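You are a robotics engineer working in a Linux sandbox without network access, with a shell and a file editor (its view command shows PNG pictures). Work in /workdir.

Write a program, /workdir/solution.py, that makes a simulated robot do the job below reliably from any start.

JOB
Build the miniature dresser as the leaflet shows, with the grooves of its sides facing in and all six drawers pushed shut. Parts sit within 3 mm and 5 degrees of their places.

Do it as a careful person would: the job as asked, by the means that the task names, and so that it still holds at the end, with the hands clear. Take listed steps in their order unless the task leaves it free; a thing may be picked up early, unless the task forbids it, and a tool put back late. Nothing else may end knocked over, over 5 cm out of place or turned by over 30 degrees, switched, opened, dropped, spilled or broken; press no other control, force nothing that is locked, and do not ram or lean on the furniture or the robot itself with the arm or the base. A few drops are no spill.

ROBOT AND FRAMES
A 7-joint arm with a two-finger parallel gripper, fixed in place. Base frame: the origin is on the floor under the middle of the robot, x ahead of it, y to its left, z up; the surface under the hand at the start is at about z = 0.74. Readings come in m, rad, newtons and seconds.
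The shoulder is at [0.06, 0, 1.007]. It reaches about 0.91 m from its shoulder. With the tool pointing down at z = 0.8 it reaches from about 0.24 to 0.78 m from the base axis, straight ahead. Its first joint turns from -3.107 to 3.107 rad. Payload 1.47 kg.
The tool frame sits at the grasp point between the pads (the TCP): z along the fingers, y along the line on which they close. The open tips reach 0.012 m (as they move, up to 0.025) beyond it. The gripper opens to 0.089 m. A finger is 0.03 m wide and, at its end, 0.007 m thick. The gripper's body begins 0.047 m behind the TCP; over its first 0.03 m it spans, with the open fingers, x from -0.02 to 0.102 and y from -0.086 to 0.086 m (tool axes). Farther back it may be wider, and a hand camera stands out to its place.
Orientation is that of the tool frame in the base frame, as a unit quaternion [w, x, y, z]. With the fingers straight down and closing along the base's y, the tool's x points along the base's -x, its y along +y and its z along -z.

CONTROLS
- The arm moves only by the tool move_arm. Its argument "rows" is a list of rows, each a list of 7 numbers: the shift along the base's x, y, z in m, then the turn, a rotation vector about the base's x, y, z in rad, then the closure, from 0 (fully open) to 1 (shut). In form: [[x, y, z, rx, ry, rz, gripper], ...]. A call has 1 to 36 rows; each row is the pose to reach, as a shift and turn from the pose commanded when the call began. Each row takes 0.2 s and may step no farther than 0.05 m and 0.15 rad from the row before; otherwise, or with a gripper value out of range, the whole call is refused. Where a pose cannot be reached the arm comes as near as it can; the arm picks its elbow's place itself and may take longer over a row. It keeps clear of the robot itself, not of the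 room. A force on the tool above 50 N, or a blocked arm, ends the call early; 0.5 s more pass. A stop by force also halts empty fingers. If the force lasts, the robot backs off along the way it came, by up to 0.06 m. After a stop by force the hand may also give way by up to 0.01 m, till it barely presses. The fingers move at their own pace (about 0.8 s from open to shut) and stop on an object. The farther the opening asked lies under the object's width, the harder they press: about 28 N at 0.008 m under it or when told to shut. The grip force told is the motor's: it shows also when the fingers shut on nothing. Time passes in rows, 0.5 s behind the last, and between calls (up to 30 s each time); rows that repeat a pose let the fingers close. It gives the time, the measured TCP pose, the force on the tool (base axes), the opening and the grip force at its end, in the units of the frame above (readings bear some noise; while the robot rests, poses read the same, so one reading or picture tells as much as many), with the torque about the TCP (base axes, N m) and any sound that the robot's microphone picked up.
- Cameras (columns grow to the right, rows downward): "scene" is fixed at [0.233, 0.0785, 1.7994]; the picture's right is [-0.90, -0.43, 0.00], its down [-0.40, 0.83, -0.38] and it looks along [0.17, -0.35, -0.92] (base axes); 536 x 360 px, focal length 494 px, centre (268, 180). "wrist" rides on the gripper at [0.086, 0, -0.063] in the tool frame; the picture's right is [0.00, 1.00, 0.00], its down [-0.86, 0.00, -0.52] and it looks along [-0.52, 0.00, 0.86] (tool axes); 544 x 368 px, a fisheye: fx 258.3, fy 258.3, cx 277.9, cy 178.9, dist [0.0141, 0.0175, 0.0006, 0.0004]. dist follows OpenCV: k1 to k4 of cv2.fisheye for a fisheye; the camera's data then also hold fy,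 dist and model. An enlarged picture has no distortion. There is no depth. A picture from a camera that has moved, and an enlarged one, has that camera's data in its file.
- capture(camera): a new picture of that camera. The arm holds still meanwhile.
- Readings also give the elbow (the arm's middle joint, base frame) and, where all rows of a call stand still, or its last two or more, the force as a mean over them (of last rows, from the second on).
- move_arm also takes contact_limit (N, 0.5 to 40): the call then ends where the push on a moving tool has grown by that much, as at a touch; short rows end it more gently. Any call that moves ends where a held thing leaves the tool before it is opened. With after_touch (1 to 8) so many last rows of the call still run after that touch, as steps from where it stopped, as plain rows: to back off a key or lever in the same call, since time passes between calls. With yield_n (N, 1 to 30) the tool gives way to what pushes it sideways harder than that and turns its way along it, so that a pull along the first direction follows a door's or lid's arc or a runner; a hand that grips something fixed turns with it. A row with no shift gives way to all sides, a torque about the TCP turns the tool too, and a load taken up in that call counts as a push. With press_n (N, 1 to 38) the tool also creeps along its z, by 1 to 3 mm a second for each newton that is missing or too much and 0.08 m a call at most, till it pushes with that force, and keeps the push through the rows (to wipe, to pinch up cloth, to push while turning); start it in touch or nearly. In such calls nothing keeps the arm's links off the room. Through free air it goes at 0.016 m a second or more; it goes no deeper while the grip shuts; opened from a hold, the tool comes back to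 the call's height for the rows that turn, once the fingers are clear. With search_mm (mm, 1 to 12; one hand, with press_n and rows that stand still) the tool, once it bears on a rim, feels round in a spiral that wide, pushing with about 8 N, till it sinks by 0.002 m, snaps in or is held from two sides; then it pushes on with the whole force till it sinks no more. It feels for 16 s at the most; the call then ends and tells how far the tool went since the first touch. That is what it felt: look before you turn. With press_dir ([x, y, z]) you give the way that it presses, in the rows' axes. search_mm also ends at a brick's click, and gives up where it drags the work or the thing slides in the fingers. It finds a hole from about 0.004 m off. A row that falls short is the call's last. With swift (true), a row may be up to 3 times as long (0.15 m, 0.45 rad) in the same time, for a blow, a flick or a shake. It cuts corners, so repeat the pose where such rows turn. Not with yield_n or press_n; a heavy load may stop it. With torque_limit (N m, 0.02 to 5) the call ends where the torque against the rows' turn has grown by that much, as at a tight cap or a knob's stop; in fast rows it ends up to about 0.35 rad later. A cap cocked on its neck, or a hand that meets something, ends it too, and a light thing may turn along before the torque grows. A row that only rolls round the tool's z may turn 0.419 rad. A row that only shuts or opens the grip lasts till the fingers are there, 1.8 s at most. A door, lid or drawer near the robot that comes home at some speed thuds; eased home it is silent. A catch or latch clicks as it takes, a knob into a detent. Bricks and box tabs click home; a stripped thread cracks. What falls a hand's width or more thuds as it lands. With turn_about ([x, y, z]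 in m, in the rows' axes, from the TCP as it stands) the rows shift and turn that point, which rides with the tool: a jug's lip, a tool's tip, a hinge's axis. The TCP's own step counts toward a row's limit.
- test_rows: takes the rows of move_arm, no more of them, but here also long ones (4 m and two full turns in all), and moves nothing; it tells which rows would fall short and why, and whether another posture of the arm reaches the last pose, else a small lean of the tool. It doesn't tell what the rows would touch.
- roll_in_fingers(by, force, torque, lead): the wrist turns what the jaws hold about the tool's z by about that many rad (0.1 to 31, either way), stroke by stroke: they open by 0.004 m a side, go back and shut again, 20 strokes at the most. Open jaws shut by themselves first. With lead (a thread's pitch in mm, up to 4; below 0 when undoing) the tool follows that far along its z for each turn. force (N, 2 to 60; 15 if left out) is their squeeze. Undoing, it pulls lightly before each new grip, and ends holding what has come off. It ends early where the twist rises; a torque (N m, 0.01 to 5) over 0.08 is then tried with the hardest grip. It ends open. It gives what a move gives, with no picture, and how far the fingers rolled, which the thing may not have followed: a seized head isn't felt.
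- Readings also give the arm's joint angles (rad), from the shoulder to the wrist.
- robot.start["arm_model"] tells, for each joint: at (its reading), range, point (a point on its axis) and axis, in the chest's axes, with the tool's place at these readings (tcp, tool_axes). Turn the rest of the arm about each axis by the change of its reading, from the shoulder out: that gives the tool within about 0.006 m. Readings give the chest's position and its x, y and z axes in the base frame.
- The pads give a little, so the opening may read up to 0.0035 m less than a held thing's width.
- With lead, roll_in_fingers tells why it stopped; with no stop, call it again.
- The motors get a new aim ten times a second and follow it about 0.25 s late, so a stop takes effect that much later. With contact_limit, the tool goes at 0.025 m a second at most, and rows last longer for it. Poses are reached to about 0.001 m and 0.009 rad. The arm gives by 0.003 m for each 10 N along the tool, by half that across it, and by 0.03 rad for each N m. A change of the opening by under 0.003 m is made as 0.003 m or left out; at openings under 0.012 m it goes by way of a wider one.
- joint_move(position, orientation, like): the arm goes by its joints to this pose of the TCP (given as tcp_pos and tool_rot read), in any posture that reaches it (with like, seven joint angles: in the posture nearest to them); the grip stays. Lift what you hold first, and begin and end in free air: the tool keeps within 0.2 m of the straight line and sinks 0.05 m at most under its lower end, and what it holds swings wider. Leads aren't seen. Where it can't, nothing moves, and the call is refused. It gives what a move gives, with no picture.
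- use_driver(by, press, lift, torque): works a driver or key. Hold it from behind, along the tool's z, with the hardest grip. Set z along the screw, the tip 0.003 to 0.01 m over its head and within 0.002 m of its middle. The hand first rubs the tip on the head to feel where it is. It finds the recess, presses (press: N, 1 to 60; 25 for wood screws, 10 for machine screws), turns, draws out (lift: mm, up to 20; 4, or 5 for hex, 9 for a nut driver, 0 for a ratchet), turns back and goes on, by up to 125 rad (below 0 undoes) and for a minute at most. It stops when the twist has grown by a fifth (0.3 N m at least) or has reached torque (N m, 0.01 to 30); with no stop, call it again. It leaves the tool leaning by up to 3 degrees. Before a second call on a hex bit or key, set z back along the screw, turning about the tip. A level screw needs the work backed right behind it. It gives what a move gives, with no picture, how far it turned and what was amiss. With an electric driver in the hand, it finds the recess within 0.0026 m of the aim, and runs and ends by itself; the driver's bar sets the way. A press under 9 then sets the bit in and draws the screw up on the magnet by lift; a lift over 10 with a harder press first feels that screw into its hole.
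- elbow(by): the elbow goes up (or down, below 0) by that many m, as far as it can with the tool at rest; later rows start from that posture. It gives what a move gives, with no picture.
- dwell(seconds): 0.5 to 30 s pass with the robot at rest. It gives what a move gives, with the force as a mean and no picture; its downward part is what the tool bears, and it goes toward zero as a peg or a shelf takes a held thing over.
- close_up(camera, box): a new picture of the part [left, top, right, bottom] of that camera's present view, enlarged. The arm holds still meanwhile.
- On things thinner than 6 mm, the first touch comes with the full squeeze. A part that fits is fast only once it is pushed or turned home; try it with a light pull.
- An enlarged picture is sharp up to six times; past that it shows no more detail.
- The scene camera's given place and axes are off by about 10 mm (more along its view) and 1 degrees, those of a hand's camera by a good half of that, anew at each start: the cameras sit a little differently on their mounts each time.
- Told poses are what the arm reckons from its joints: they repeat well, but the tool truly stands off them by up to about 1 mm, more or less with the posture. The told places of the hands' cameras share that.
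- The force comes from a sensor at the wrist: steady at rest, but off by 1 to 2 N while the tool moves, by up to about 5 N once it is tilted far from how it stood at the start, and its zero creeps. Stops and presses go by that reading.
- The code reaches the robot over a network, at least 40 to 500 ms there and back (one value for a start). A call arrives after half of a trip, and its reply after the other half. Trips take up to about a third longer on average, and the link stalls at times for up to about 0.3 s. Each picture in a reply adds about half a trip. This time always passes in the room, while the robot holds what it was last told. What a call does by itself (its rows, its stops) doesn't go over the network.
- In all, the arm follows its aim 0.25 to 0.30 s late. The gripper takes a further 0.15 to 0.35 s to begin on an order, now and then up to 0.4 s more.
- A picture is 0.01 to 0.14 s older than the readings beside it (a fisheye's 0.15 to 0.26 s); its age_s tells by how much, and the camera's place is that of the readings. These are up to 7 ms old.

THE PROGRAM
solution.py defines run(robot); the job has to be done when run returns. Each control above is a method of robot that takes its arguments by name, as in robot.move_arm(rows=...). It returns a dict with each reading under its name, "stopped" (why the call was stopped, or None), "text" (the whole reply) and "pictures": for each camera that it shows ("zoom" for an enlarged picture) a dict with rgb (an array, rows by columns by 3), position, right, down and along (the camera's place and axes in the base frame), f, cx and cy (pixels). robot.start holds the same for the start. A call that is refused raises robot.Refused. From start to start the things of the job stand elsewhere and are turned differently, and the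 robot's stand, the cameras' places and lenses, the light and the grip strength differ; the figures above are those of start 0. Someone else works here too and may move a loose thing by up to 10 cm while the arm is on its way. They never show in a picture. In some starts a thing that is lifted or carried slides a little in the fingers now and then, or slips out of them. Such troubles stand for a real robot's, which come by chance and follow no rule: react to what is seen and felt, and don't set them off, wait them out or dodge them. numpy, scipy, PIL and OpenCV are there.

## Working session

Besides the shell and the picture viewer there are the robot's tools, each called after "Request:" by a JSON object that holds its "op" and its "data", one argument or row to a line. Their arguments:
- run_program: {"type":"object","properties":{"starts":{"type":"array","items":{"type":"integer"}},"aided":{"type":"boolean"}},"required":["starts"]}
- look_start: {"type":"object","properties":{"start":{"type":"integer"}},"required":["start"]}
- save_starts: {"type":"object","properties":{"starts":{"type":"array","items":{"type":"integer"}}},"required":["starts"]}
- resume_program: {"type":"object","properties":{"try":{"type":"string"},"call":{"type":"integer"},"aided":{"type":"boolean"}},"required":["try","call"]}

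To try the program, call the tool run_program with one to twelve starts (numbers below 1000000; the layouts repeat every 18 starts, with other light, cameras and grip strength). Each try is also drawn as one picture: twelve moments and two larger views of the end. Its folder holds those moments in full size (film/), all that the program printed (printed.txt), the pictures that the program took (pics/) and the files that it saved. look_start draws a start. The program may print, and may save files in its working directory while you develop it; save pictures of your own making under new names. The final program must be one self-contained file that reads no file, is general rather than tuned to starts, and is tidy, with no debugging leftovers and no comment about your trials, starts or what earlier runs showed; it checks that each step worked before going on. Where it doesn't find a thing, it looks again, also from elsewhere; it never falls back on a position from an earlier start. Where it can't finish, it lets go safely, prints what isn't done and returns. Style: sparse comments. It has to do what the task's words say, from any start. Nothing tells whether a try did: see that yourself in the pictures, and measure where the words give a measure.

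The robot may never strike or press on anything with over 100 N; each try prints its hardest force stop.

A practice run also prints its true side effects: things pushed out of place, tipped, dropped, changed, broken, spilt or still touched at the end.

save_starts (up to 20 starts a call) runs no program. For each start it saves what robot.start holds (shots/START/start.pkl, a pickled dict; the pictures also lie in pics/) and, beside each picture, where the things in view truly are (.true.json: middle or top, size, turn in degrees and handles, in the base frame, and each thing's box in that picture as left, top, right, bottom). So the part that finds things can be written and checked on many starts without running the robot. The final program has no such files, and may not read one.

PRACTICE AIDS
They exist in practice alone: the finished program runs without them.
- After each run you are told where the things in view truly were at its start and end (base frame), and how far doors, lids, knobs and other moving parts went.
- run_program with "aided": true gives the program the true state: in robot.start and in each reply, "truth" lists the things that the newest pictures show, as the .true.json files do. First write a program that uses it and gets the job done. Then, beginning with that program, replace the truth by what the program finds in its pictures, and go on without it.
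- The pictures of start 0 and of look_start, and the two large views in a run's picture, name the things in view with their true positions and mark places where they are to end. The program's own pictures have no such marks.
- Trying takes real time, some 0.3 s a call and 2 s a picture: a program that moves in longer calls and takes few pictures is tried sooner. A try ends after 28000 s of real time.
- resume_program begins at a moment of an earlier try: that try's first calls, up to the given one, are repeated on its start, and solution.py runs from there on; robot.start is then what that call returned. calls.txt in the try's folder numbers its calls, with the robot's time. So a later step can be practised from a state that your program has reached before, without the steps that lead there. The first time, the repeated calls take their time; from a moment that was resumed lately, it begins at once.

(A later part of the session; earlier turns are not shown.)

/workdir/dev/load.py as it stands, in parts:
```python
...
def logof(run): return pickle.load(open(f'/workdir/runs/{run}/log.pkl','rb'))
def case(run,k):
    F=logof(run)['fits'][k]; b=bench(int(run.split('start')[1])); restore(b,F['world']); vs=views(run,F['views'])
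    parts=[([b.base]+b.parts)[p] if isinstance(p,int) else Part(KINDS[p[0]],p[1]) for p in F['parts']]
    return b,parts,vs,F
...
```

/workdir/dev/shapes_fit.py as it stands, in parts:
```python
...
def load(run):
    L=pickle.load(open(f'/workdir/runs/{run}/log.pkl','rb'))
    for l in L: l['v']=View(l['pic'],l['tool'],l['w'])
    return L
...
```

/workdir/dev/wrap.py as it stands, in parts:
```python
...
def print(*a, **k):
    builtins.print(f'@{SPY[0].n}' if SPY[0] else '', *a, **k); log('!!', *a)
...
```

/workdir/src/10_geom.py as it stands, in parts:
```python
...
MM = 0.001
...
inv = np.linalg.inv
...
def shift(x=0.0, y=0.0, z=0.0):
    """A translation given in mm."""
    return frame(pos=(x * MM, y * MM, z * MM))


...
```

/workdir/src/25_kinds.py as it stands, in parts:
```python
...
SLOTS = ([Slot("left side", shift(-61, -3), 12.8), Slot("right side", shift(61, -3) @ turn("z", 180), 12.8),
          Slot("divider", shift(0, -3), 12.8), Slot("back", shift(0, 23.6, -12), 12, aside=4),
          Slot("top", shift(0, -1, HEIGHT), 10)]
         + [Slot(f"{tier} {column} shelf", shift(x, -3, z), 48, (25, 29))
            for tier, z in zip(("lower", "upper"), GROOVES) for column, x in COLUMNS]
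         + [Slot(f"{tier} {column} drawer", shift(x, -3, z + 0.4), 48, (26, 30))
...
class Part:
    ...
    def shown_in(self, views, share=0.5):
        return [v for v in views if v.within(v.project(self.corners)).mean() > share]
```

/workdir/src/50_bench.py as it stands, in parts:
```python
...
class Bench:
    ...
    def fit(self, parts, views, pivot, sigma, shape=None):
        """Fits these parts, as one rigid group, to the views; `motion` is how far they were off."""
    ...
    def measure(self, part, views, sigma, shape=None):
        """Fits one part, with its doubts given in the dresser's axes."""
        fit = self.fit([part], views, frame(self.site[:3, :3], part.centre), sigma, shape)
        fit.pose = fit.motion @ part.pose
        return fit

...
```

Request:
{"op": "run_program", "data": {
  "starts": [73,74,76,77,79,80,82,83,85,86,88,89]
}}

```text
start 73: the program ran to its end; ended at 1283 s after 643 calls; force stops 0; side effects: none; picture: runs/019_start73/film.png
truly, at the start (base frame, m): dresser side middle [0.223, 0.576, 0.805], turned -45.0 degrees; dresser divider middle [0.177, 0.622, 0.805], turned -45.0 degrees; dresser side middle [0.131, 0.668, 0.805], turned 135.0 degrees; dresser back middle [0.2, 0.723, 0.8], turned -45.0 degrees; dresser top middle [0.132, 0.521, 0.762], turned -45.0 degrees; gallery rail middle [0.032, 0.647, 0.763], turned -45.0 degrees; drawer shelf middle [0.35, 0.301, 0.76], turned -45.0 degrees; drawer shelf middle [0.407, 0.244, 0.76], turned -45.0 degrees; drawer shelf middle [0.463, 0.187, 0.76], turned -45.0 degrees; drawer shelf middle [0.52, 0.131, 0.76], turned -45.0 degrees; miniature drawer middle [0.625, 0.165, 0.761], turned 104.0 degrees; miniature drawer middle [0.582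, 0.371, 0.762], turned -66.0 degrees; miniature drawer middle [0.676, 0.249, 0.762], turned -180.0 degrees; miniature drawer middle [0.438, 0.342, 0.762], turned 2.0 degrees; miniature drawer middle [0.276, 0.335, 0.762], turned 110.0 degrees; miniature drawer middle [0.542, 0.226, 0.762], turned -137.0 degrees
truly, at the end (base frame, m): dresser side middle [0.323, 0.551, 0.813], turned -45.0 degrees; dresser divider middle [0.366, 0.508, 0.813], turned -45.0 degrees; dresser side middle [0.41, 0.465, 0.813], turned 135.0 degrees; dresser top middle [0.368, 0.51, 0.863], turned -45.0 degrees; gallery rail middle [0.381, 0.524, 0.874], turned -45.0 degrees; drawer shelf middle [0.346, 0.532, 0.83], turned 135.0 degrees; drawer shelf middle [0.39, 0.487, 0.798], turned 135.0 degrees; drawer shelf middle [0.346, 0.531, 0.798], turned 135.0 degrees; drawer shelf middle [0.39, 0.488, 0.83], turned 135.0 degrees; miniature drawer middle [0.385, 0.484, 0.845], turned -45.0 degrees; miniature drawer middle [0.386, 0.484, 0.782], turned -45.0 degrees; miniature drawer middle [0.342, 0.528, 0.813], turned -45.0 degrees; miniature drawer middle [0.341, 0.528, 0.845], turned -45.0 degrees; miniature drawer middle [0.385, 0.484, 0.813], turned -45.0 degrees; miniature drawer middle [0.342, 0.527, 0.782], turned -45.0 degrees; dresser plinth middle [0.368, 0.51, 0.759], turned -45.0 degrees
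@555 upper right drawer: the drawer isn't where it was
@642 drift [-0.14  3.61] -0.0
@643 The dresser is built and its drawers are shut.
@643 t 1282.8

start 74: the program ran to its end; ended at 1331 s after 802 calls; force stops 0; side effects: none; picture: runs/019_start74/film.png
truly, at the start (base frame, m): dresser side middle [0.415, 0.35, 0.805], turned -90.0 degrees; dresser divider middle [0.415, 0.415, 0.805], turned -90.0 degrees; dresser side middle [0.415, 0.48, 0.805], turned 90.0 degrees; dresser back middle [0.502, 0.47, 0.8], turned -90.0 degrees; dresser top middle [0.312, 0.375, 0.762], turned -90.0 degrees; gallery rail middle [0.33, 0.535, 0.763], turned -90.0 degrees; drawer shelf middle [0.31, 0.065, 0.76], turned -90.0 degrees; drawer shelf middle [0.31, -0.015, 0.76], turned -90.0 degrees; drawer shelf middle [0.31, -0.095, 0.76], turned -90.0 degrees; drawer shelf middle [0.31, -0.175, 0.76], turned -90.0 degrees; miniature drawer middle [0.518, 0.065, 0.762], turned -151.0 degrees; miniature drawer middle [0.262, 0.138, 0.762], turned 177.0 degrees; miniature drawer middle [0.576, -0.162, 0.76], turned -166.0 degrees; miniature drawer middle [0.413, -0.005, 0.762], turned -164.0 degrees; miniature drawer middle [0.432, -0.229, 0.76], turned -164.0 degrees; miniature drawer middle [0.399, -0.132, 0.762], turned 111.0 degrees
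truly, at the end (base frame, m): dresser side middle [0.471, 0.26, 0.813], turned -89.0 degrees; dresser divider middle [0.472, 0.199, 0.813], turned -89.0 degrees; dresser side middle [0.473, 0.138, 0.813], turned 91.0 degrees; dresser top middle [0.474, 0.2, 0.863], turned -89.0 degrees; gallery rail middle [0.468, 0.364, 0.751], turned -82.0 degrees; drawer shelf middle [0.475, 0.231, 0.83], turned 91.0 degrees; miniature drawer middle [0.469, 0.168, 0.845], turned -89.0 degrees; miniature drawer middle [0.469, 0.169, 0.813], turned -89.0 degrees; miniature drawer middle [0.468, 0.231, 0.782], turned -89.0 degrees; miniature drawer middle [0.468, 0.231, 0.813], turned -89.0 degrees; miniature drawer middle [0.468, 0.169, 0.782], turned -89.0 degrees; miniature drawer middle [0.468, 0.231, 0.845], turned -89.0 degrees; dresser plinth middle [0.475, 0.2, 0.759], turned -89.0 degrees; dresser leaflet middle [0.681, 0.213, 0.873], turned -91.0 degrees; dresser board middle [0.405, 0.2, 0.75], turned -90.0 degrees
@455 back out upper right shelf 4
@483 bottom left drawer: the drawer isn't where it was
@666 make room upper right drawer
@728 rail: the arm was stopped on its way (stopped in row 13: the held thing left the tool; the commanded pose is now the measured one)
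@741 make room rail
@741 rail: no rail can be brought to its place
@753 make room rail
@753 rail: no rail can be brought to its place
@765 make room rail
@765 rail: no rail can be brought to its place
@777 make room rail
@777 rail: no rail can be brought to its place
@789 make room rail
@789 rail: no rail can be brought to its place
@801 make room rail
@801 rail: no rail can be brought to its place
@801 Stopped: the rail couldn't be fitted.
@801 drift [0.91 7.36] 0.5
@802 Not done: rail.
@802 t 1330.8

start 76: the program ran to its end; ended at 1294 s after 737 calls; force stops 0; side effects: none; picture: runs/019_start76/film.png
truly, at the start (base frame, m): dresser side middle [0.415, 0.25, 0.805], turned -90.0 degrees; dresser divider middle [0.415, 0.315, 0.805], turned -90.0 degrees; dresser side middle [0.415, 0.38, 0.805], turned 90.0 degrees; dresser back middle [0.502, 0.37, 0.8], turned -90.0 degrees; dresser top middle [0.312, 0.275, 0.762], turned -90.0 degrees; gallery rail middle [0.33, 0.435, 0.763], turned -90.0 degrees; drawer shelf middle [0.31, -0.035, 0.76], turned -90.0 degrees; drawer shelf middle [0.31, -0.115, 0.76], turned -90.0 degrees; drawer shelf middle [0.31, -0.195, 0.76], turned -90.0 degrees; drawer shelf middle [0.31, -0.275, 0.76], turned -90.0 degrees; miniature drawer middle [0.413, -0.069, 0.762], turned -94.0 degrees; miniature drawer middle [0.551, -0.157, 0.762], turned 77.0 degrees; miniature drawer middle [0.551, -0.282, 0.762], turned -85.0 degrees; miniature drawer middle [0.279, 0.081, 0.762], turned -161.0 degrees; miniature drawer middle [0.231, -0.038, 0.759], turned -35.0 degrees; miniature drawer middle [0.392, -0.25, 0.762], turned 175.0 degrees
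truly, at the end (base frame, m): dresser side middle [0.467, 0.161, 0.813], turned -90.0 degrees; dresser divider middle [0.467, 0.1, 0.813], turned -90.0 degrees; dresser side middle [0.467, 0.039, 0.813], turned 90.0 degrees; dresser top middle [0.469, 0.1, 0.863], turned -90.0 degrees; gallery rail middle [0.488, 0.1, 0.874], turned -90.0 degrees; drawer shelf middle [0.469, 0.131, 0.83], turned 90.0 degrees; drawer shelf middle [0.468, 0.069, 0.798], turned 90.0 degrees; drawer shelf middle [0.469, 0.069, 0.83], turned 90.0 degrees; drawer shelf middle [0.468, 0.131, 0.798], turned -90.0 degrees; miniature drawer middle [0.462, 0.131, 0.845], turned -90.0 degrees; miniature drawer middle [0.462, 0.069, 0.782], turned -90.0 degrees; miniature drawer middle [0.462, 0.131, 0.813], turned -90.0 degrees; miniature drawer middle [0.462, 0.069, 0.813], turned -89.0 degrees; miniature drawer middle [0.463, 0.069, 0.845], turned -89.0 degrees; miniature drawer middle [0.462, 0.131, 0.782], turned -90.0 degrees; dresser leaflet middle [0.692, 0.114, 0.873], turned -88.0 degrees
@296 lower right shelf: the arm didn't get there (stopped in row 6: the held thing left the tool; the commanded pose is now the measured one)
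@455 bottom right drawer: the drawer isn't where it was
@595 upper left drawer: the arm was stopped on its way (stopped in row 13: the held thing left the tool; the commanded pose is now the measured one)
@645 make room upper right drawer
@736 drift [0.22 2.21] 0.0
@737 The dresser is built and its drawers are shut.
@737 t 1293.5

start 77: the program ran to its end; ended at 1040 s after 639 calls; force stops 0; side effects: none; picture: runs/019_start77/film.png
truly, at the start (base frame, m): dresser side middle [0.223, 0.576, 0.805], turned -45.0 degrees; dresser divider middle [0.177, 0.622, 0.805], turned -45.0 degrees; dresser side middle [0.131, 0.668, 0.805], turned 135.0 degrees; dresser back middle [0.2, 0.723, 0.8], turned -45.0 degrees; dresser top middle [0.132, 0.521, 0.762], turned -45.0 degrees; gallery rail middle [0.032, 0.647, 0.763], turned -45.0 degrees; drawer shelf middle [0.35, 0.301, 0.76], turned -45.0 degrees; drawer shelf middle [0.407, 0.244, 0.76], turned -45.0 degrees; drawer shelf middle [0.463, 0.187, 0.76], turned -45.0 degrees; drawer shelf middle [0.52, 0.131, 0.76], turned -45.0 degrees; miniature drawer middle [0.506, 0.421, 0.762], turned -45.0 degrees; miniature drawer middle [0.559, 0.379, 0.762], turned -39.0 degrees; miniature drawer middle [0.695, 0.261, 0.762], turned -153.0 degrees; miniature drawer middle [0.236, 0.386, 0.762], turned -79.0 degrees; miniature drawer middle [0.503, 0.29, 0.762], turned -45.0 degrees; miniature drawer middle [0.618, 0.174, 0.762], turned 104.0 degrees
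truly, at the end (base frame, m): dresser side middle [0.321, 0.549, 0.813], turned -45.0 degrees; dresser divider middle [0.364, 0.506, 0.813], turned -45.0 degrees; dresser side middle [0.408, 0.463, 0.813], turned 135.0 degrees; dresser top middle [0.366, 0.507, 0.863], turned -45.0 degrees; gallery rail middle [0.38, 0.521, 0.874], turned -45.0 degrees; drawer shelf middle [0.388, 0.486, 0.83], turned 135.0 degrees; drawer shelf middle [0.344, 0.529, 0.83], turned 135.0 degrees; drawer shelf middle [0.387, 0.485, 0.798], turned 135.0 degrees; drawer shelf middle [0.344, 0.529, 0.798], turned 135.0 degrees; miniature drawer middle [0.384, 0.481, 0.845], turned -45.0 degrees; miniature drawer middle [0.34, 0.525, 0.845], turned -45.0 degrees; miniature drawer middle [0.383, 0.481, 0.782], turned -45.0 degrees; miniature drawer middle [0.34, 0.525, 0.782], turned -45.0 degrees; miniature drawer middle [0.384, 0.482, 0.813], turned -45.0 degrees; miniature drawer middle [0.34, 0.526, 0.813], turned -45.0 degrees; dresser plinth middle [0.366, 0.508, 0.759], turned -45.0 degrees
@513 upper left drawer: the fingers didn't get hold of the drawer
@638 drift [-0.27  1.02] -0.0
@639 The dresser is built and its drawers are shut.
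@639 t 1039.5

start 79: the program ran to its end; ended at 1268 s after 693 calls; force stops 0; side effects: none; picture: runs/019_start79/film.png
truly, at the start (base frame, m): dresser side middle [0.415, 0.2, 0.805], turned -90.0 degrees; dresser divider middle [0.415, 0.265, 0.805], turned -90.0 degrees; dresser side middle [0.415, 0.33, 0.805], turned 90.0 degrees; dresser back middle [0.502, 0.32, 0.8], turned -90.0 degrees; dresser top middle [0.312, 0.225, 0.762], turned -90.0 degrees; gallery rail middle [0.33, 0.385, 0.763], turned -90.0 degrees; drawer shelf middle [0.31, -0.085, 0.76], turned -90.0 degrees; drawer shelf middle [0.31, -0.165, 0.76], turned -90.0 degrees; drawer shelf middle [0.31, -0.245, 0.76], turned -90.0 degrees; drawer shelf middle [0.31, -0.325, 0.76], turned -90.0 degrees; miniature drawer middle [0.492, -0.092, 0.762], turned 48.0 degrees; miniature drawer middle [0.52, -0.276, 0.762], turned 178.0 degrees; miniature drawer middle [0.445, -0.383, 0.759], turned 32.0 degrees; miniature drawer middle [0.294, 0.076, 0.762], turned 62.0 degrees; miniature drawer middle [0.402, -0.14, 0.762], turned -100.0 degrees; miniature drawer middle [0.386, -0.247, 0.762], turned 27.0 degrees
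truly, at the end (base frame, m): dresser side middle [0.468, 0.111, 0.813], turned -91.0 degrees; dresser divider middle [0.467, 0.05, 0.813], turned -91.0 degrees; dresser side middle [0.466, -0.011, 0.813], turned 89.0 degrees; dresser top middle [0.469, 0.05, 0.863], turned -91.0 degrees; gallery rail middle [0.488, 0.05, 0.874], turned -91.0 degrees; drawer shelf middle [0.469, 0.019, 0.83], turned 89.0 degrees; drawer shelf middle [0.468, 0.019, 0.798], turned 89.0 degrees; drawer shelf middle [0.47, 0.081, 0.83], turned 89.0 degrees; drawer shelf middle [0.469, 0.081, 0.798], turned -91.0 degrees; miniature drawer middle [0.462, 0.019, 0.782], turned -91.0 degrees; miniature drawer middle [0.463, 0.081, 0.782], turned -91.0 degrees; miniature drawer middle [0.462, 0.018, 0.845], turned -90.0 degrees; miniature drawer middle [0.462, 0.019, 0.813], turned -91.0 degrees; miniature drawer middle [0.463, 0.081, 0.845], turned -90.0 degrees; miniature drawer middle [0.463, 0.081, 0.813], turned -91.0 degrees; dresser leaflet middle [0.68, 0.05, 0.873], turned -90.0 degrees
@227 back out back 4
@234 back out back 4
@692 drift [0.05 2.27] -0.7
@693 The dresser is built and its drawers are shut.
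@693 t 1267.6

start 80: the program ran to its end; ended at 1400 s after 675 calls; force stops 0; side effects: none; picture: runs/019_start80/film.png
truly, at the start (base frame, m): dresser side middle [0.293, 0.576, 0.805], turned -45.0 degrees; dresser divider middle [0.247, 0.622, 0.805], turned -45.0 degrees; dresser side middle [0.202, 0.668, 0.805], turned 135.0 degrees; dresser back middle [0.27, 0.723, 0.8], turned -45.0 degrees; dresser top middle [0.203, 0.521, 0.762], turned -45.0 degrees; gallery rail middle [0.103, 0.647, 0.763], turned -45.0 degrees; drawer shelf middle [0.421, 0.301, 0.76], turned -45.0 degrees; drawer shelf middle [0.477, 0.244, 0.76], turned -45.0 degrees; drawer shelf middle [0.534, 0.187, 0.76], turned -45.0 degrees; drawer shelf middle [0.59, 0.131, 0.76], turned -45.0 degrees; miniature drawer middle [0.391, 0.646, 0.762], turned 139.0 degrees; miniature drawer middle [0.663, 0.374, 0.762], turned -39.0 degrees; miniature drawer middle [0.776, 0.251, 0.762], turned 43.0 degrees; miniature drawer middle [0.476, 0.374, 0.762], turned 154.0 degrees; miniature drawer middle [0.599, 0.291, 0.762], turned 51.0 degrees; miniature drawer middle [0.662, 0.221, 0.762], turned -9.0 degrees
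truly, at the end (base frame, m): dresser side middle [0.393, 0.549, 0.813], turned -45.0 degrees; dresser divider middle [0.436, 0.507, 0.813], turned -45.0 degrees; dresser side middle [0.48, 0.463, 0.813], turned 135.0 degrees; dresser top middle [0.438, 0.508, 0.863], turned -45.0 degrees; gallery rail middle [0.451, 0.521, 0.874], turned -45.0 degrees; drawer shelf middle [0.459, 0.486, 0.798], turned 136.0 degrees; drawer shelf middle [0.416, 0.53, 0.83], turned 135.0 degrees; drawer shelf middle [0.415, 0.53, 0.798], turned 135.0 degrees; drawer shelf middle [0.46, 0.486, 0.83], turned 135.0 degrees; miniature drawer middle [0.412, 0.526, 0.845], turned -44.0 degrees; miniature drawer middle [0.456, 0.482, 0.782], turned -45.0 degrees; miniature drawer middle [0.456, 0.482, 0.813], turned -44.0 degrees; miniature drawer middle [0.456, 0.482, 0.845], turned -44.0 degrees; miniature drawer middle [0.411, 0.525, 0.782], turned -44.0 degrees; miniature drawer middle [0.411, 0.525, 0.813], turned -44.0 degrees; dresser plinth middle [0.438, 0.509, 0.759], turned -45.0 degrees
@481 make room middle right drawer
@532 make room upper left drawer
@586 make room upper right drawer
@674 drift [0.31 2.17] 0.3
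@675 The dresser is built and its drawers are shut.
@675 t 1400.3

start 82: the program ran to its end; ended at 1149 s after 672 calls; force stops 0; side effects: none; picture: runs/019_start82/film.png
truly, at the start (base frame, m): dresser side middle [0.223, 0.506, 0.805], turned -45.0 degrees; dresser divider middle [0.177, 0.552, 0.805], turned -45.0 degrees; dresser side middle [0.131, 0.598, 0.805], turned 135.0 degrees; dresser back middle [0.2, 0.652, 0.8], turned -45.0 degrees; dresser top middle [0.132, 0.45, 0.762], turned -45.0 degrees; gallery rail middle [0.032, 0.576, 0.763], turned -45.0 degrees; drawer shelf middle [0.35, 0.23, 0.76], turned -45.0 degrees; drawer shelf middle [0.407, 0.173, 0.76], turned -45.0 degrees; drawer shelf middle [0.463, 0.117, 0.76], turned -45.0 degrees; drawer shelf middle [0.52, 0.06, 0.76], turned -45.0 degrees; miniature drawer middle [0.479, 0.369, 0.762], turned -77.0 degrees; miniature drawer middle [0.549, 0.239, 0.762], turned 73.0 degrees; miniature drawer middle [0.722, 0.232, 0.759], turned 130.0 degrees; miniature drawer middle [0.432, 0.25, 0.762], turned -37.0 degrees; miniature drawer middle [0.247, 0.239, 0.762], turned -65.0 degrees; miniature drawer middle [0.647, 0.174, 0.762], turned -165.0 degrees
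truly, at the end (base frame, m): dresser side middle [0.323, 0.479, 0.813], turned -45.0 degrees; dresser divider middle [0.366, 0.436, 0.813], turned -45.0 degrees; dresser side middle [0.409, 0.392, 0.813], turned 135.0 degrees; dresser top middle [0.367, 0.437, 0.863], turned -45.0 degrees; gallery rail middle [0.381, 0.451, 0.874], turned -45.0 degrees; drawer shelf middle [0.388, 0.415, 0.798], turned 135.0 degrees; drawer shelf middle [0.345, 0.46, 0.83], turned 135.0 degrees; drawer shelf middle [0.345, 0.459, 0.798], turned 135.0 degrees; drawer shelf middle [0.389, 0.415, 0.83], turned 135.0 degrees; miniature drawer middle [0.385, 0.411, 0.845], turned -45.0 degrees; miniature drawer middle [0.384, 0.411, 0.782], turned -45.0 degrees; miniature drawer middle [0.341, 0.455, 0.845], turned -45.0 degrees; miniature drawer middle [0.341, 0.455, 0.813], turned -45.0 degrees; miniature drawer middle [0.385, 0.411, 0.813], turned -45.0 degrees; miniature drawer middle [0.341, 0.455, 0.782], turned -45.0 degrees; dresser plinth middle [0.368, 0.438, 0.759], turned -45.0 degrees
@440 middle left drawer: the drawer isn't where it was
@525 make room upper left drawer
@579 make room upper right drawer
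@671 drift [0.63 2.07] -0.3
@672 The dresser is built and its drawers are shut.
@672 t 1149.0

start 83: the program ran to its end; ended at 1176 s after 699 calls; force stops 0; side effects: none; picture: runs/019_start83/film.png
truly, at the start (base frame, m): dresser side middle [0.223, 0.576, 0.805], turned -45.0 degrees; dresser divider middle [0.177, 0.622, 0.805], turned -45.0 degrees; dresser side middle [0.131, 0.668, 0.805], turned 135.0 degrees; dresser back middle [0.2, 0.723, 0.8], turned -45.0 degrees; dresser top middle [0.132, 0.521, 0.762], turned -45.0 degrees; gallery rail middle [0.032, 0.647, 0.763], turned -45.0 degrees; drawer shelf middle [0.35, 0.301, 0.76], turned -45.0 degrees; drawer shelf middle [0.407, 0.244, 0.76], turned -45.0 degrees; drawer shelf middle [0.463, 0.187, 0.76], turned -45.0 degrees; drawer shelf middle [0.52, 0.131, 0.76], turned -45.0 degrees; miniature drawer middle [0.487, 0.431, 0.762], turned 13.0 degrees; miniature drawer middle [0.608, 0.348, 0.762], turned 121.0 degrees; miniature drawer middle [0.729, 0.26, 0.76], turned 6.0 degrees; miniature drawer middle [0.223, 0.356, 0.762], turned -144.0 degrees; miniature drawer middle [0.503, 0.29, 0.762], turned -45.0 degrees; miniature drawer middle [0.653, 0.213, 0.762], turned 143.0 degrees
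truly, at the end (base frame, m): dresser side middle [0.323, 0.55, 0.813], turned -45.0 degrees; dresser divider middle [0.366, 0.507, 0.813], turned -45.0 degrees; dresser side middle [0.41, 0.464, 0.813], turned 136.0 degrees; dresser top middle [0.368, 0.508, 0.863], turned -45.0 degrees; gallery rail middle [0.381, 0.522, 0.874], turned -45.0 degrees; drawer shelf middle [0.389, 0.486, 0.798], turned 136.0 degrees; drawer shelf middle [0.39, 0.487, 0.83], turned 135.0 degrees; drawer shelf middle [0.345, 0.53, 0.798], turned 135.0 degrees; drawer shelf middle [0.345, 0.53, 0.83], turned 135.0 degrees; miniature drawer middle [0.342, 0.526, 0.813], turned -44.0 degrees; miniature drawer middle [0.341, 0.525, 0.845], turned -45.0 degrees; miniature drawer middle [0.385, 0.483, 0.845], turned -45.0 degrees; miniature drawer middle [0.341, 0.526, 0.782], turned -45.0 degrees; miniature drawer middle [0.386, 0.482, 0.813], turned -44.0 degrees; miniature drawer middle [0.385, 0.482, 0.782], turned -45.0 degrees; dresser plinth middle [0.368, 0.509, 0.759], turned -45.0 degrees
@604 make room upper right drawer
@697 drift [0.64 2.25] 0.5
@698 The dresser is built and its drawers are shut.
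@698 t 1175.9

start 85: the program ran to its end; ended at 1034 s after 613 calls; force stops 0; side effects: none; picture: runs/019_start85/film.png
truly, at the start (base frame, m): dresser side middle [0.415, 0.2, 0.805], turned -90.0 degrees; dresser divider middle [0.415, 0.265, 0.805], turned -90.0 degrees; dresser side middle [0.415, 0.33, 0.805], turned 90.0 degrees; dresser back middle [0.502, 0.32, 0.8], turned -90.0 degrees; dresser top middle [0.312, 0.225, 0.762], turned -90.0 degrees; gallery rail middle [0.33, 0.385, 0.763], turned -90.0 degrees; drawer shelf middle [0.31, -0.085, 0.76], turned -90.0 degrees; drawer shelf middle [0.31, -0.165, 0.76], turned -90.0 degrees; drawer shelf middle [0.31, -0.245, 0.76], turned -90.0 degrees; drawer shelf middle [0.31, -0.325, 0.76], turned -90.0 degrees; miniature drawer middle [0.509, -0.095, 0.762], turned 11.0 degrees; miniature drawer middle [0.486, -0.188, 0.762], turned 82.0 degrees; miniature drawer middle [0.511, -0.354, 0.762], turned -42.0 degrees; miniature drawer middle [0.272, -0.004, 0.762], turned 178.0 degrees; miniature drawer middle [0.411, -0.2, 0.762], turned -90.0 degrees; miniature drawer middle [0.383, -0.349, 0.762], turned 75.0 degrees
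truly, at the end (base frame, m): dresser side middle [0.466, 0.11, 0.813], turned -90.0 degrees; dresser divider middle [0.466, 0.049, 0.813], turned -90.0 degrees; dresser side middle [0.466, -0.012, 0.813], turned 90.0 degrees; dresser top middle [0.468, 0.05, 0.863], turned -90.0 degrees; gallery rail middle [0.488, 0.049, 0.874], turned -90.0 degrees; drawer shelf middle [0.469, 0.08, 0.83], turned 90.0 degrees; drawer shelf middle [0.468, 0.08, 0.798], turned 90.0 degrees; drawer shelf middle [0.468, 0.019, 0.798], turned 90.0 degrees; drawer shelf middle [0.469, 0.018, 0.83], turned -90.0 degrees; miniature drawer middle [0.462, 0.081, 0.813], turned -90.0 degrees; miniature drawer middle [0.462, 0.019, 0.813], turned -90.0 degrees; miniature drawer middle [0.462, 0.081, 0.845], turned -89.0 degrees; miniature drawer middle [0.462, 0.018, 0.845], turned -90.0 degrees; miniature drawer middle [0.462, 0.081, 0.782], turned -90.0 degrees; miniature drawer middle [0.462, 0.019, 0.782], turned -90.0 degrees; dresser leaflet middle [0.682, 0.026, 0.873], turned -89.0 degrees
@612 drift [0.82 1.78] 0.1
@613 The dresser is built and its drawers are shut.
@613 t 1033.9

start 86: the program ran to its end; ended at 1243 s after 720 calls; force stops 0; side effects: none; picture: runs/019_start86/film.png
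truly, at the start (base frame, m): dresser side middle [0.258, 0.541, 0.805], turned -45.0 degrees; dresser divider middle [0.212, 0.587, 0.805], turned -45.0 degrees; dresser side middle [0.166, 0.633, 0.805], turned 135.0 degrees; dresser back middle [0.235, 0.687, 0.8], turned -45.0 degrees; dresser top middle [0.168, 0.486, 0.762], turned -45.0 degrees; gallery rail middle [0.067, 0.612, 0.763], turned -45.0 degrees; drawer shelf middle [0.385, 0.265, 0.76], turned -45.0 degrees; drawer shelf middle [0.442, 0.209, 0.76], turned -45.0 degrees; drawer shelf middle [0.499, 0.152, 0.76], turned -45.0 degrees; drawer shelf middle [0.555, 0.095, 0.76], turned -45.0 degrees; miniature drawer middle [0.55, 0.371, 0.762], turned 147.0 degrees; miniature drawer middle [0.619, 0.31, 0.762], turned -125.0 degrees; miniature drawer middle [0.706, 0.172, 0.76], turned -8.0 degrees; miniature drawer middle [0.242, 0.316, 0.762], turned -40.0 degrees; miniature drawer middle [0.5, 0.3, 0.762], turned -100.0 degrees; miniature drawer middle [0.594, 0.218, 0.762], turned 180.0 degrees
truly, at the end (base frame, m): dresser side middle [0.36, 0.516, 0.813], turned -46.0 degrees; dresser divider middle [0.403, 0.472, 0.813], turned -46.0 degrees; dresser side middle [0.445, 0.429, 0.813], turned 134.0 degrees; dresser top middle [0.404, 0.474, 0.863], turned -46.0 degrees; gallery rail middle [0.418, 0.487, 0.874], turned -46.0 degrees; drawer shelf middle [0.426, 0.452, 0.83], turned 134.0 degrees; drawer shelf middle [0.383, 0.496, 0.83], turned 134.0 degrees; drawer shelf middle [0.424, 0.45, 0.798], turned 134.0 degrees; drawer shelf middle [0.382, 0.495, 0.798], turned 134.0 degrees; miniature drawer middle [0.421, 0.447, 0.845], turned -46.0 degrees; miniature drawer middle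 [0.421, 0.446, 0.782], turned -46.0 degrees; miniature drawer middle [0.378, 0.491, 0.845], turned -46.0 degrees; miniature drawer middle [0.421, 0.447, 0.813], turned -46.0 degrees; miniature drawer middle [0.378, 0.491, 0.782], turned -46.0 degrees; miniature drawer middle [0.378, 0.491, 0.813], turned -46.0 degrees; dresser plinth middle [0.405, 0.474, 0.759], turned -46.0 degrees
@605 make room upper right drawer
@618 upper right drawer: the arm was stopped on its way (stopped in row 22: the held thing left the tool; the commanded pose is now the measured one)
@719 drift [1.1  3.45] -0.6
@720 The dresser is built and its drawers are shut.
@720 t 1242.7

start 88: the program ran to its end; ended at 1331 s after 658 calls; force stops 0; side effects: none; picture: runs/019_start88/film.png
truly, at the start (base frame, m): dresser side middle [0.415, 0.2, 0.805], turned -90.0 degrees; dresser divider middle [0.415, 0.265, 0.805], turned -90.0 degrees; dresser side middle [0.415, 0.33, 0.805], turned 90.0 degrees; dresser back middle [0.502, 0.32, 0.8], turned -90.0 degrees; dresser top middle [0.312, 0.225, 0.762], turned -90.0 degrees; gallery rail middle [0.33, 0.385, 0.763], turned -90.0 degrees; drawer shelf middle [0.31, -0.085, 0.76], turned -90.0 degrees; drawer shelf middle [0.31, -0.165, 0.76], turned -90.0 degrees; drawer shelf middle [0.31, -0.245, 0.76], turned -90.0 degrees; drawer shelf middle [0.31, -0.325, 0.76], turned -90.0 degrees; miniature drawer middle [0.526, -0.137, 0.762], turned -21.0 degrees; miniature drawer middle [0.489, -0.22, 0.762], turned 170.0 degrees; miniature drawer middle [0.542, -0.336, 0.762], turned 105.0 degrees; miniature drawer middle [0.397, -0.084, 0.762], turned 31.0 degrees; miniature drawer middle [0.415, -0.188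, 0.762], turned 83.0 degrees; miniature drawer middle [0.411, -0.29, 0.762], turned -90.0 degrees
truly, at the end (base frame, m): dresser side middle [0.465, 0.111, 0.813], turned -90.0 degrees; dresser divider middle [0.466, 0.05, 0.813], turned -90.0 degrees; dresser side middle [0.466, -0.011, 0.813], turned 90.0 degrees; dresser back middle [0.493, 0.05, 0.807], turned -90.0 degrees; dresser top middle [0.468, 0.051, 0.863], turned -90.0 degrees; gallery rail middle [0.487, 0.051, 0.874], turned -90.0 degrees; drawer shelf middle [0.468, 0.081, 0.83], turned 90.0 degrees; drawer shelf middle [0.467, 0.019, 0.798], turned 90.0 degrees; drawer shelf middle [0.468, 0.019, 0.83], turned 90.0 degrees; drawer shelf middle [0.467, 0.081, 0.798], turned -90.0 degrees; miniature drawer middle [0.461, 0.081, 0.845], turned -90.0 degrees; miniature drawer middle [0.461, 0.082, 0.782], turned -90.0 degrees; miniature drawer middle [0.461, 0.019, 0.782], turned -90.0 degrees; miniature drawer middle [0.461, 0.02, 0.813], turned -90.0 degrees; miniature drawer middle [0.46, 0.082, 0.813], turned -90.0 degrees; miniature drawer middle [0.462, 0.019, 0.845], turned -90.0 degrees
@656 drift [0.36 0.02] -0.1
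@657 The dresser is built and its drawers are shut.
@657 t 1330.6

start 89: the program ran to its end; ended at 1408 s after 689 calls; force stops 0; side effects: none; picture: runs/019_start89/film.png
truly, at the start (base frame, m): dresser side middle [0.187, 0.541, 0.805], turned -45.0 degrees; dresser divider middle [0.141, 0.587, 0.805], turned -45.0 degrees; dresser side middle [0.095, 0.633, 0.805], turned 135.0 degrees; dresser back middle [0.164, 0.688, 0.8], turned -45.0 degrees; dresser top middle [0.097, 0.486, 0.762], turned -45.0 degrees; gallery rail middle [-0.004, 0.612, 0.763], turned -45.0 degrees; drawer shelf middle [0.315, 0.265, 0.76], turned -45.0 degrees; drawer shelf middle [0.371, 0.209, 0.76], turned -45.0 degrees; drawer shelf middle [0.428, 0.152, 0.76], turned -45.0 degrees; drawer shelf middle [0.484, 0.095, 0.76], turned -45.0 degrees; miniature drawer middle [0.463, 0.436, 0.762], turned -57.0 degrees; miniature drawer middle [0.534, 0.322, 0.762], turned -45.0 degrees; miniature drawer middle [0.651, 0.257, 0.762], turned 180.0 degrees; miniature drawer middle [0.384, 0.35, 0.762], turned 85.0 degrees; miniature drawer middle [0.437, 0.248, 0.762], turned -25.0 degrees; miniature drawer middle [0.504, 0.18, 0.762], turned 31.0 degrees
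truly, at the end (base frame, m): dresser side middle [0.286, 0.513, 0.813], turned -45.0 degrees; dresser divider middle [0.33, 0.47, 0.813], turned -45.0 degrees; dresser side middle [0.373, 0.427, 0.813], turned 135.0 degrees; dresser top middle [0.331, 0.471, 0.863], turned -45.0 degrees; gallery rail middle [0.345, 0.485, 0.874], turned -45.0 degrees; drawer shelf middle [0.308, 0.492, 0.798], turned 135.0 degrees; drawer shelf middle [0.353, 0.449, 0.798], turned 135.0 degrees; drawer shelf middle [0.353, 0.449, 0.83], turned -45.0 degrees; drawer shelf middle [0.309, 0.493, 0.83], turned -45.0 degrees; miniature drawer middle [0.305, 0.489, 0.845], turned -45.0 degrees; miniature drawer middle [0.349, 0.446, 0.813], turned -45.0 degrees; miniature drawer middle [0.305, 0.488, 0.782], turned -45.0 degrees; miniature drawer middle [0.349, 0.446, 0.845], turned -45.0 degrees; miniature drawer middle [0.305, 0.488, 0.813], turned -45.0 degrees; miniature drawer middle [0.349, 0.445, 0.782], turned -45.0 degrees; dresser plinth middle [0.332, 0.472, 0.759], turned -45.0 degrees
@199 back out back 4
@206 back out back 4
@213 back out back 4
@433 bottom right drawer: the drawer isn't where it was
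@556 make room upper left drawer
@688 drift [1.03 0.61] 0.4
@689 The dresser is built and its drawers are shut.
@689 t 1407.9
```

```bash
cd /workdir && cat > tmp/final_depth.py <<'E'
from dev.load import *
import re,sys
for run in sys.argv[1:]:
    fits=logof(run)['fits']; ks=[k for k,F in fits.items() if len(F['parts'])>4][-6:]
    res={}
    for k in ks:
        b,parts,vs,F=case(run,k)
        f=b.fit(parts,vs,F['pivot'],F['sigma']); place=f.motion@b.site
        for p in b.built: p.pose=f.motion@p.pose
        for p in b.parts:
            if p.slot and p.slot.slides:
                p.pose=place@p.slot.seat@shift(y=1.2)
                if p.shown_in(vs,0.3):
                    g=b.measure(p,vs,(0.3,1.2,0.2,0.1,0.1,0.3),p.kind.front)
                    if g.support>0.62: res.setdefault(p.slot.name,[]).append((inv(place)@g.pose)[1,3]/MM+3)
    print(run[4:],' '.join(f"{np.median(res[s.name]):+.1f}" if s.name in res else '  ? ' for s in SLOTS if s.slides))
E
python3 tmp/final_depth.py 019_start{73,76,77,79,80,82,83,85,86,88,89} 018_start{72,75,78,81,84}; python3 -c "
import json; d=json.load(open('start0/pics/000_scene.json')); print(d.keys())"; find start0 shots/0 -type f | head -20
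```

```text
 start73 +1.3 +1.3 +2.0 +2.1 -0.1 -0.1 +0.2 +0.0 -0.4 -0.8
 start76 +1.3 +1.1 +2.2 +2.0 -0.9 -0.4 -0.5 -1.0 -0.9 -0.3
 start77 +1.2 +1.3 +1.9 +1.9 +0.1 -0.5 +0.4 +0.3 -0.4 -0.4
 start79 +1.2 +1.2 +1.9 +2.0 -0.1 -0.8 -0.9 -1.1 -0.6 -1.2
 start80 +1.5 +1.1 +2.3 +2.4 -0.7 +0.3 -0.2 -0.1 +0.3 -0.1
 start82 +1.3 +1.3 +2.0 +1.9 +0.2 -0.4 +0.0 -0.3 -0.7 -0.8
 start83 +1.1 +0.9 +1.7 +1.8 -0.5 -0.3 +0.1 +0.2 -1.3 -0.2
 start85 +1.3 +1.3 +2.2 +2.2 -0.5 -0.9 -0.7 -0.8 -1.0 -1.3
 start86 +0.3 -0.6 +1.9 +2.1 -0.6 -0.9 -0.8 -0.9 -1.1 -1.6
 start88 +1.0 +1.3 +1.9 +1.9 -1.0 -1.0 -1.4 -0.7 -1.5 -0.1
 start89 +1.0 +1.0 +0.5 +1.6   ?  -0.4   ?  +0.1 -0.2 -1.8
 start72 +1.2 +1.3 +1.9 +2.0 -0.7 -0.0 -0.6 -0.3 -0.5 -0.8
 start75 +1.0 +1.4 +2.0 +2.0 +0.0 +0.3 -0.1 -0.8 +0.4 -0.2
 start78 +1.4 +1.2 +2.7 +1.7 -0.8 -1.2 -0.6 -1.0 -1.0 -0.6
 start81 +1.2 +1.2 +1.9 +1.9   ?    ?  -0.5 -1.1 -1.1 -1.3
 start84 +1.3 +1.1 +2.1 +2.1 -0.4 -0.4 +0.5 +0.7 +0.1 -0.7
dict_keys(['position', 'right', 'down', 'along', 'f', 'cx', 'cy', 'age_s'])
start0/pics/000_scene.png
start0/pics/000_wrist.json
start0/pics/000_scene.json
start0/pics/000_wrist.png
shots/0/start.pkl
shots/0/pics/000_wrist.true.json
shots/0/pics/000_scene.png
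shots/0/pics/000_wrist.json
shots/0/pics/000_scene.json
shots/0/pics/000_scene.true.json
shots/0/pics/000_wrist.png
```

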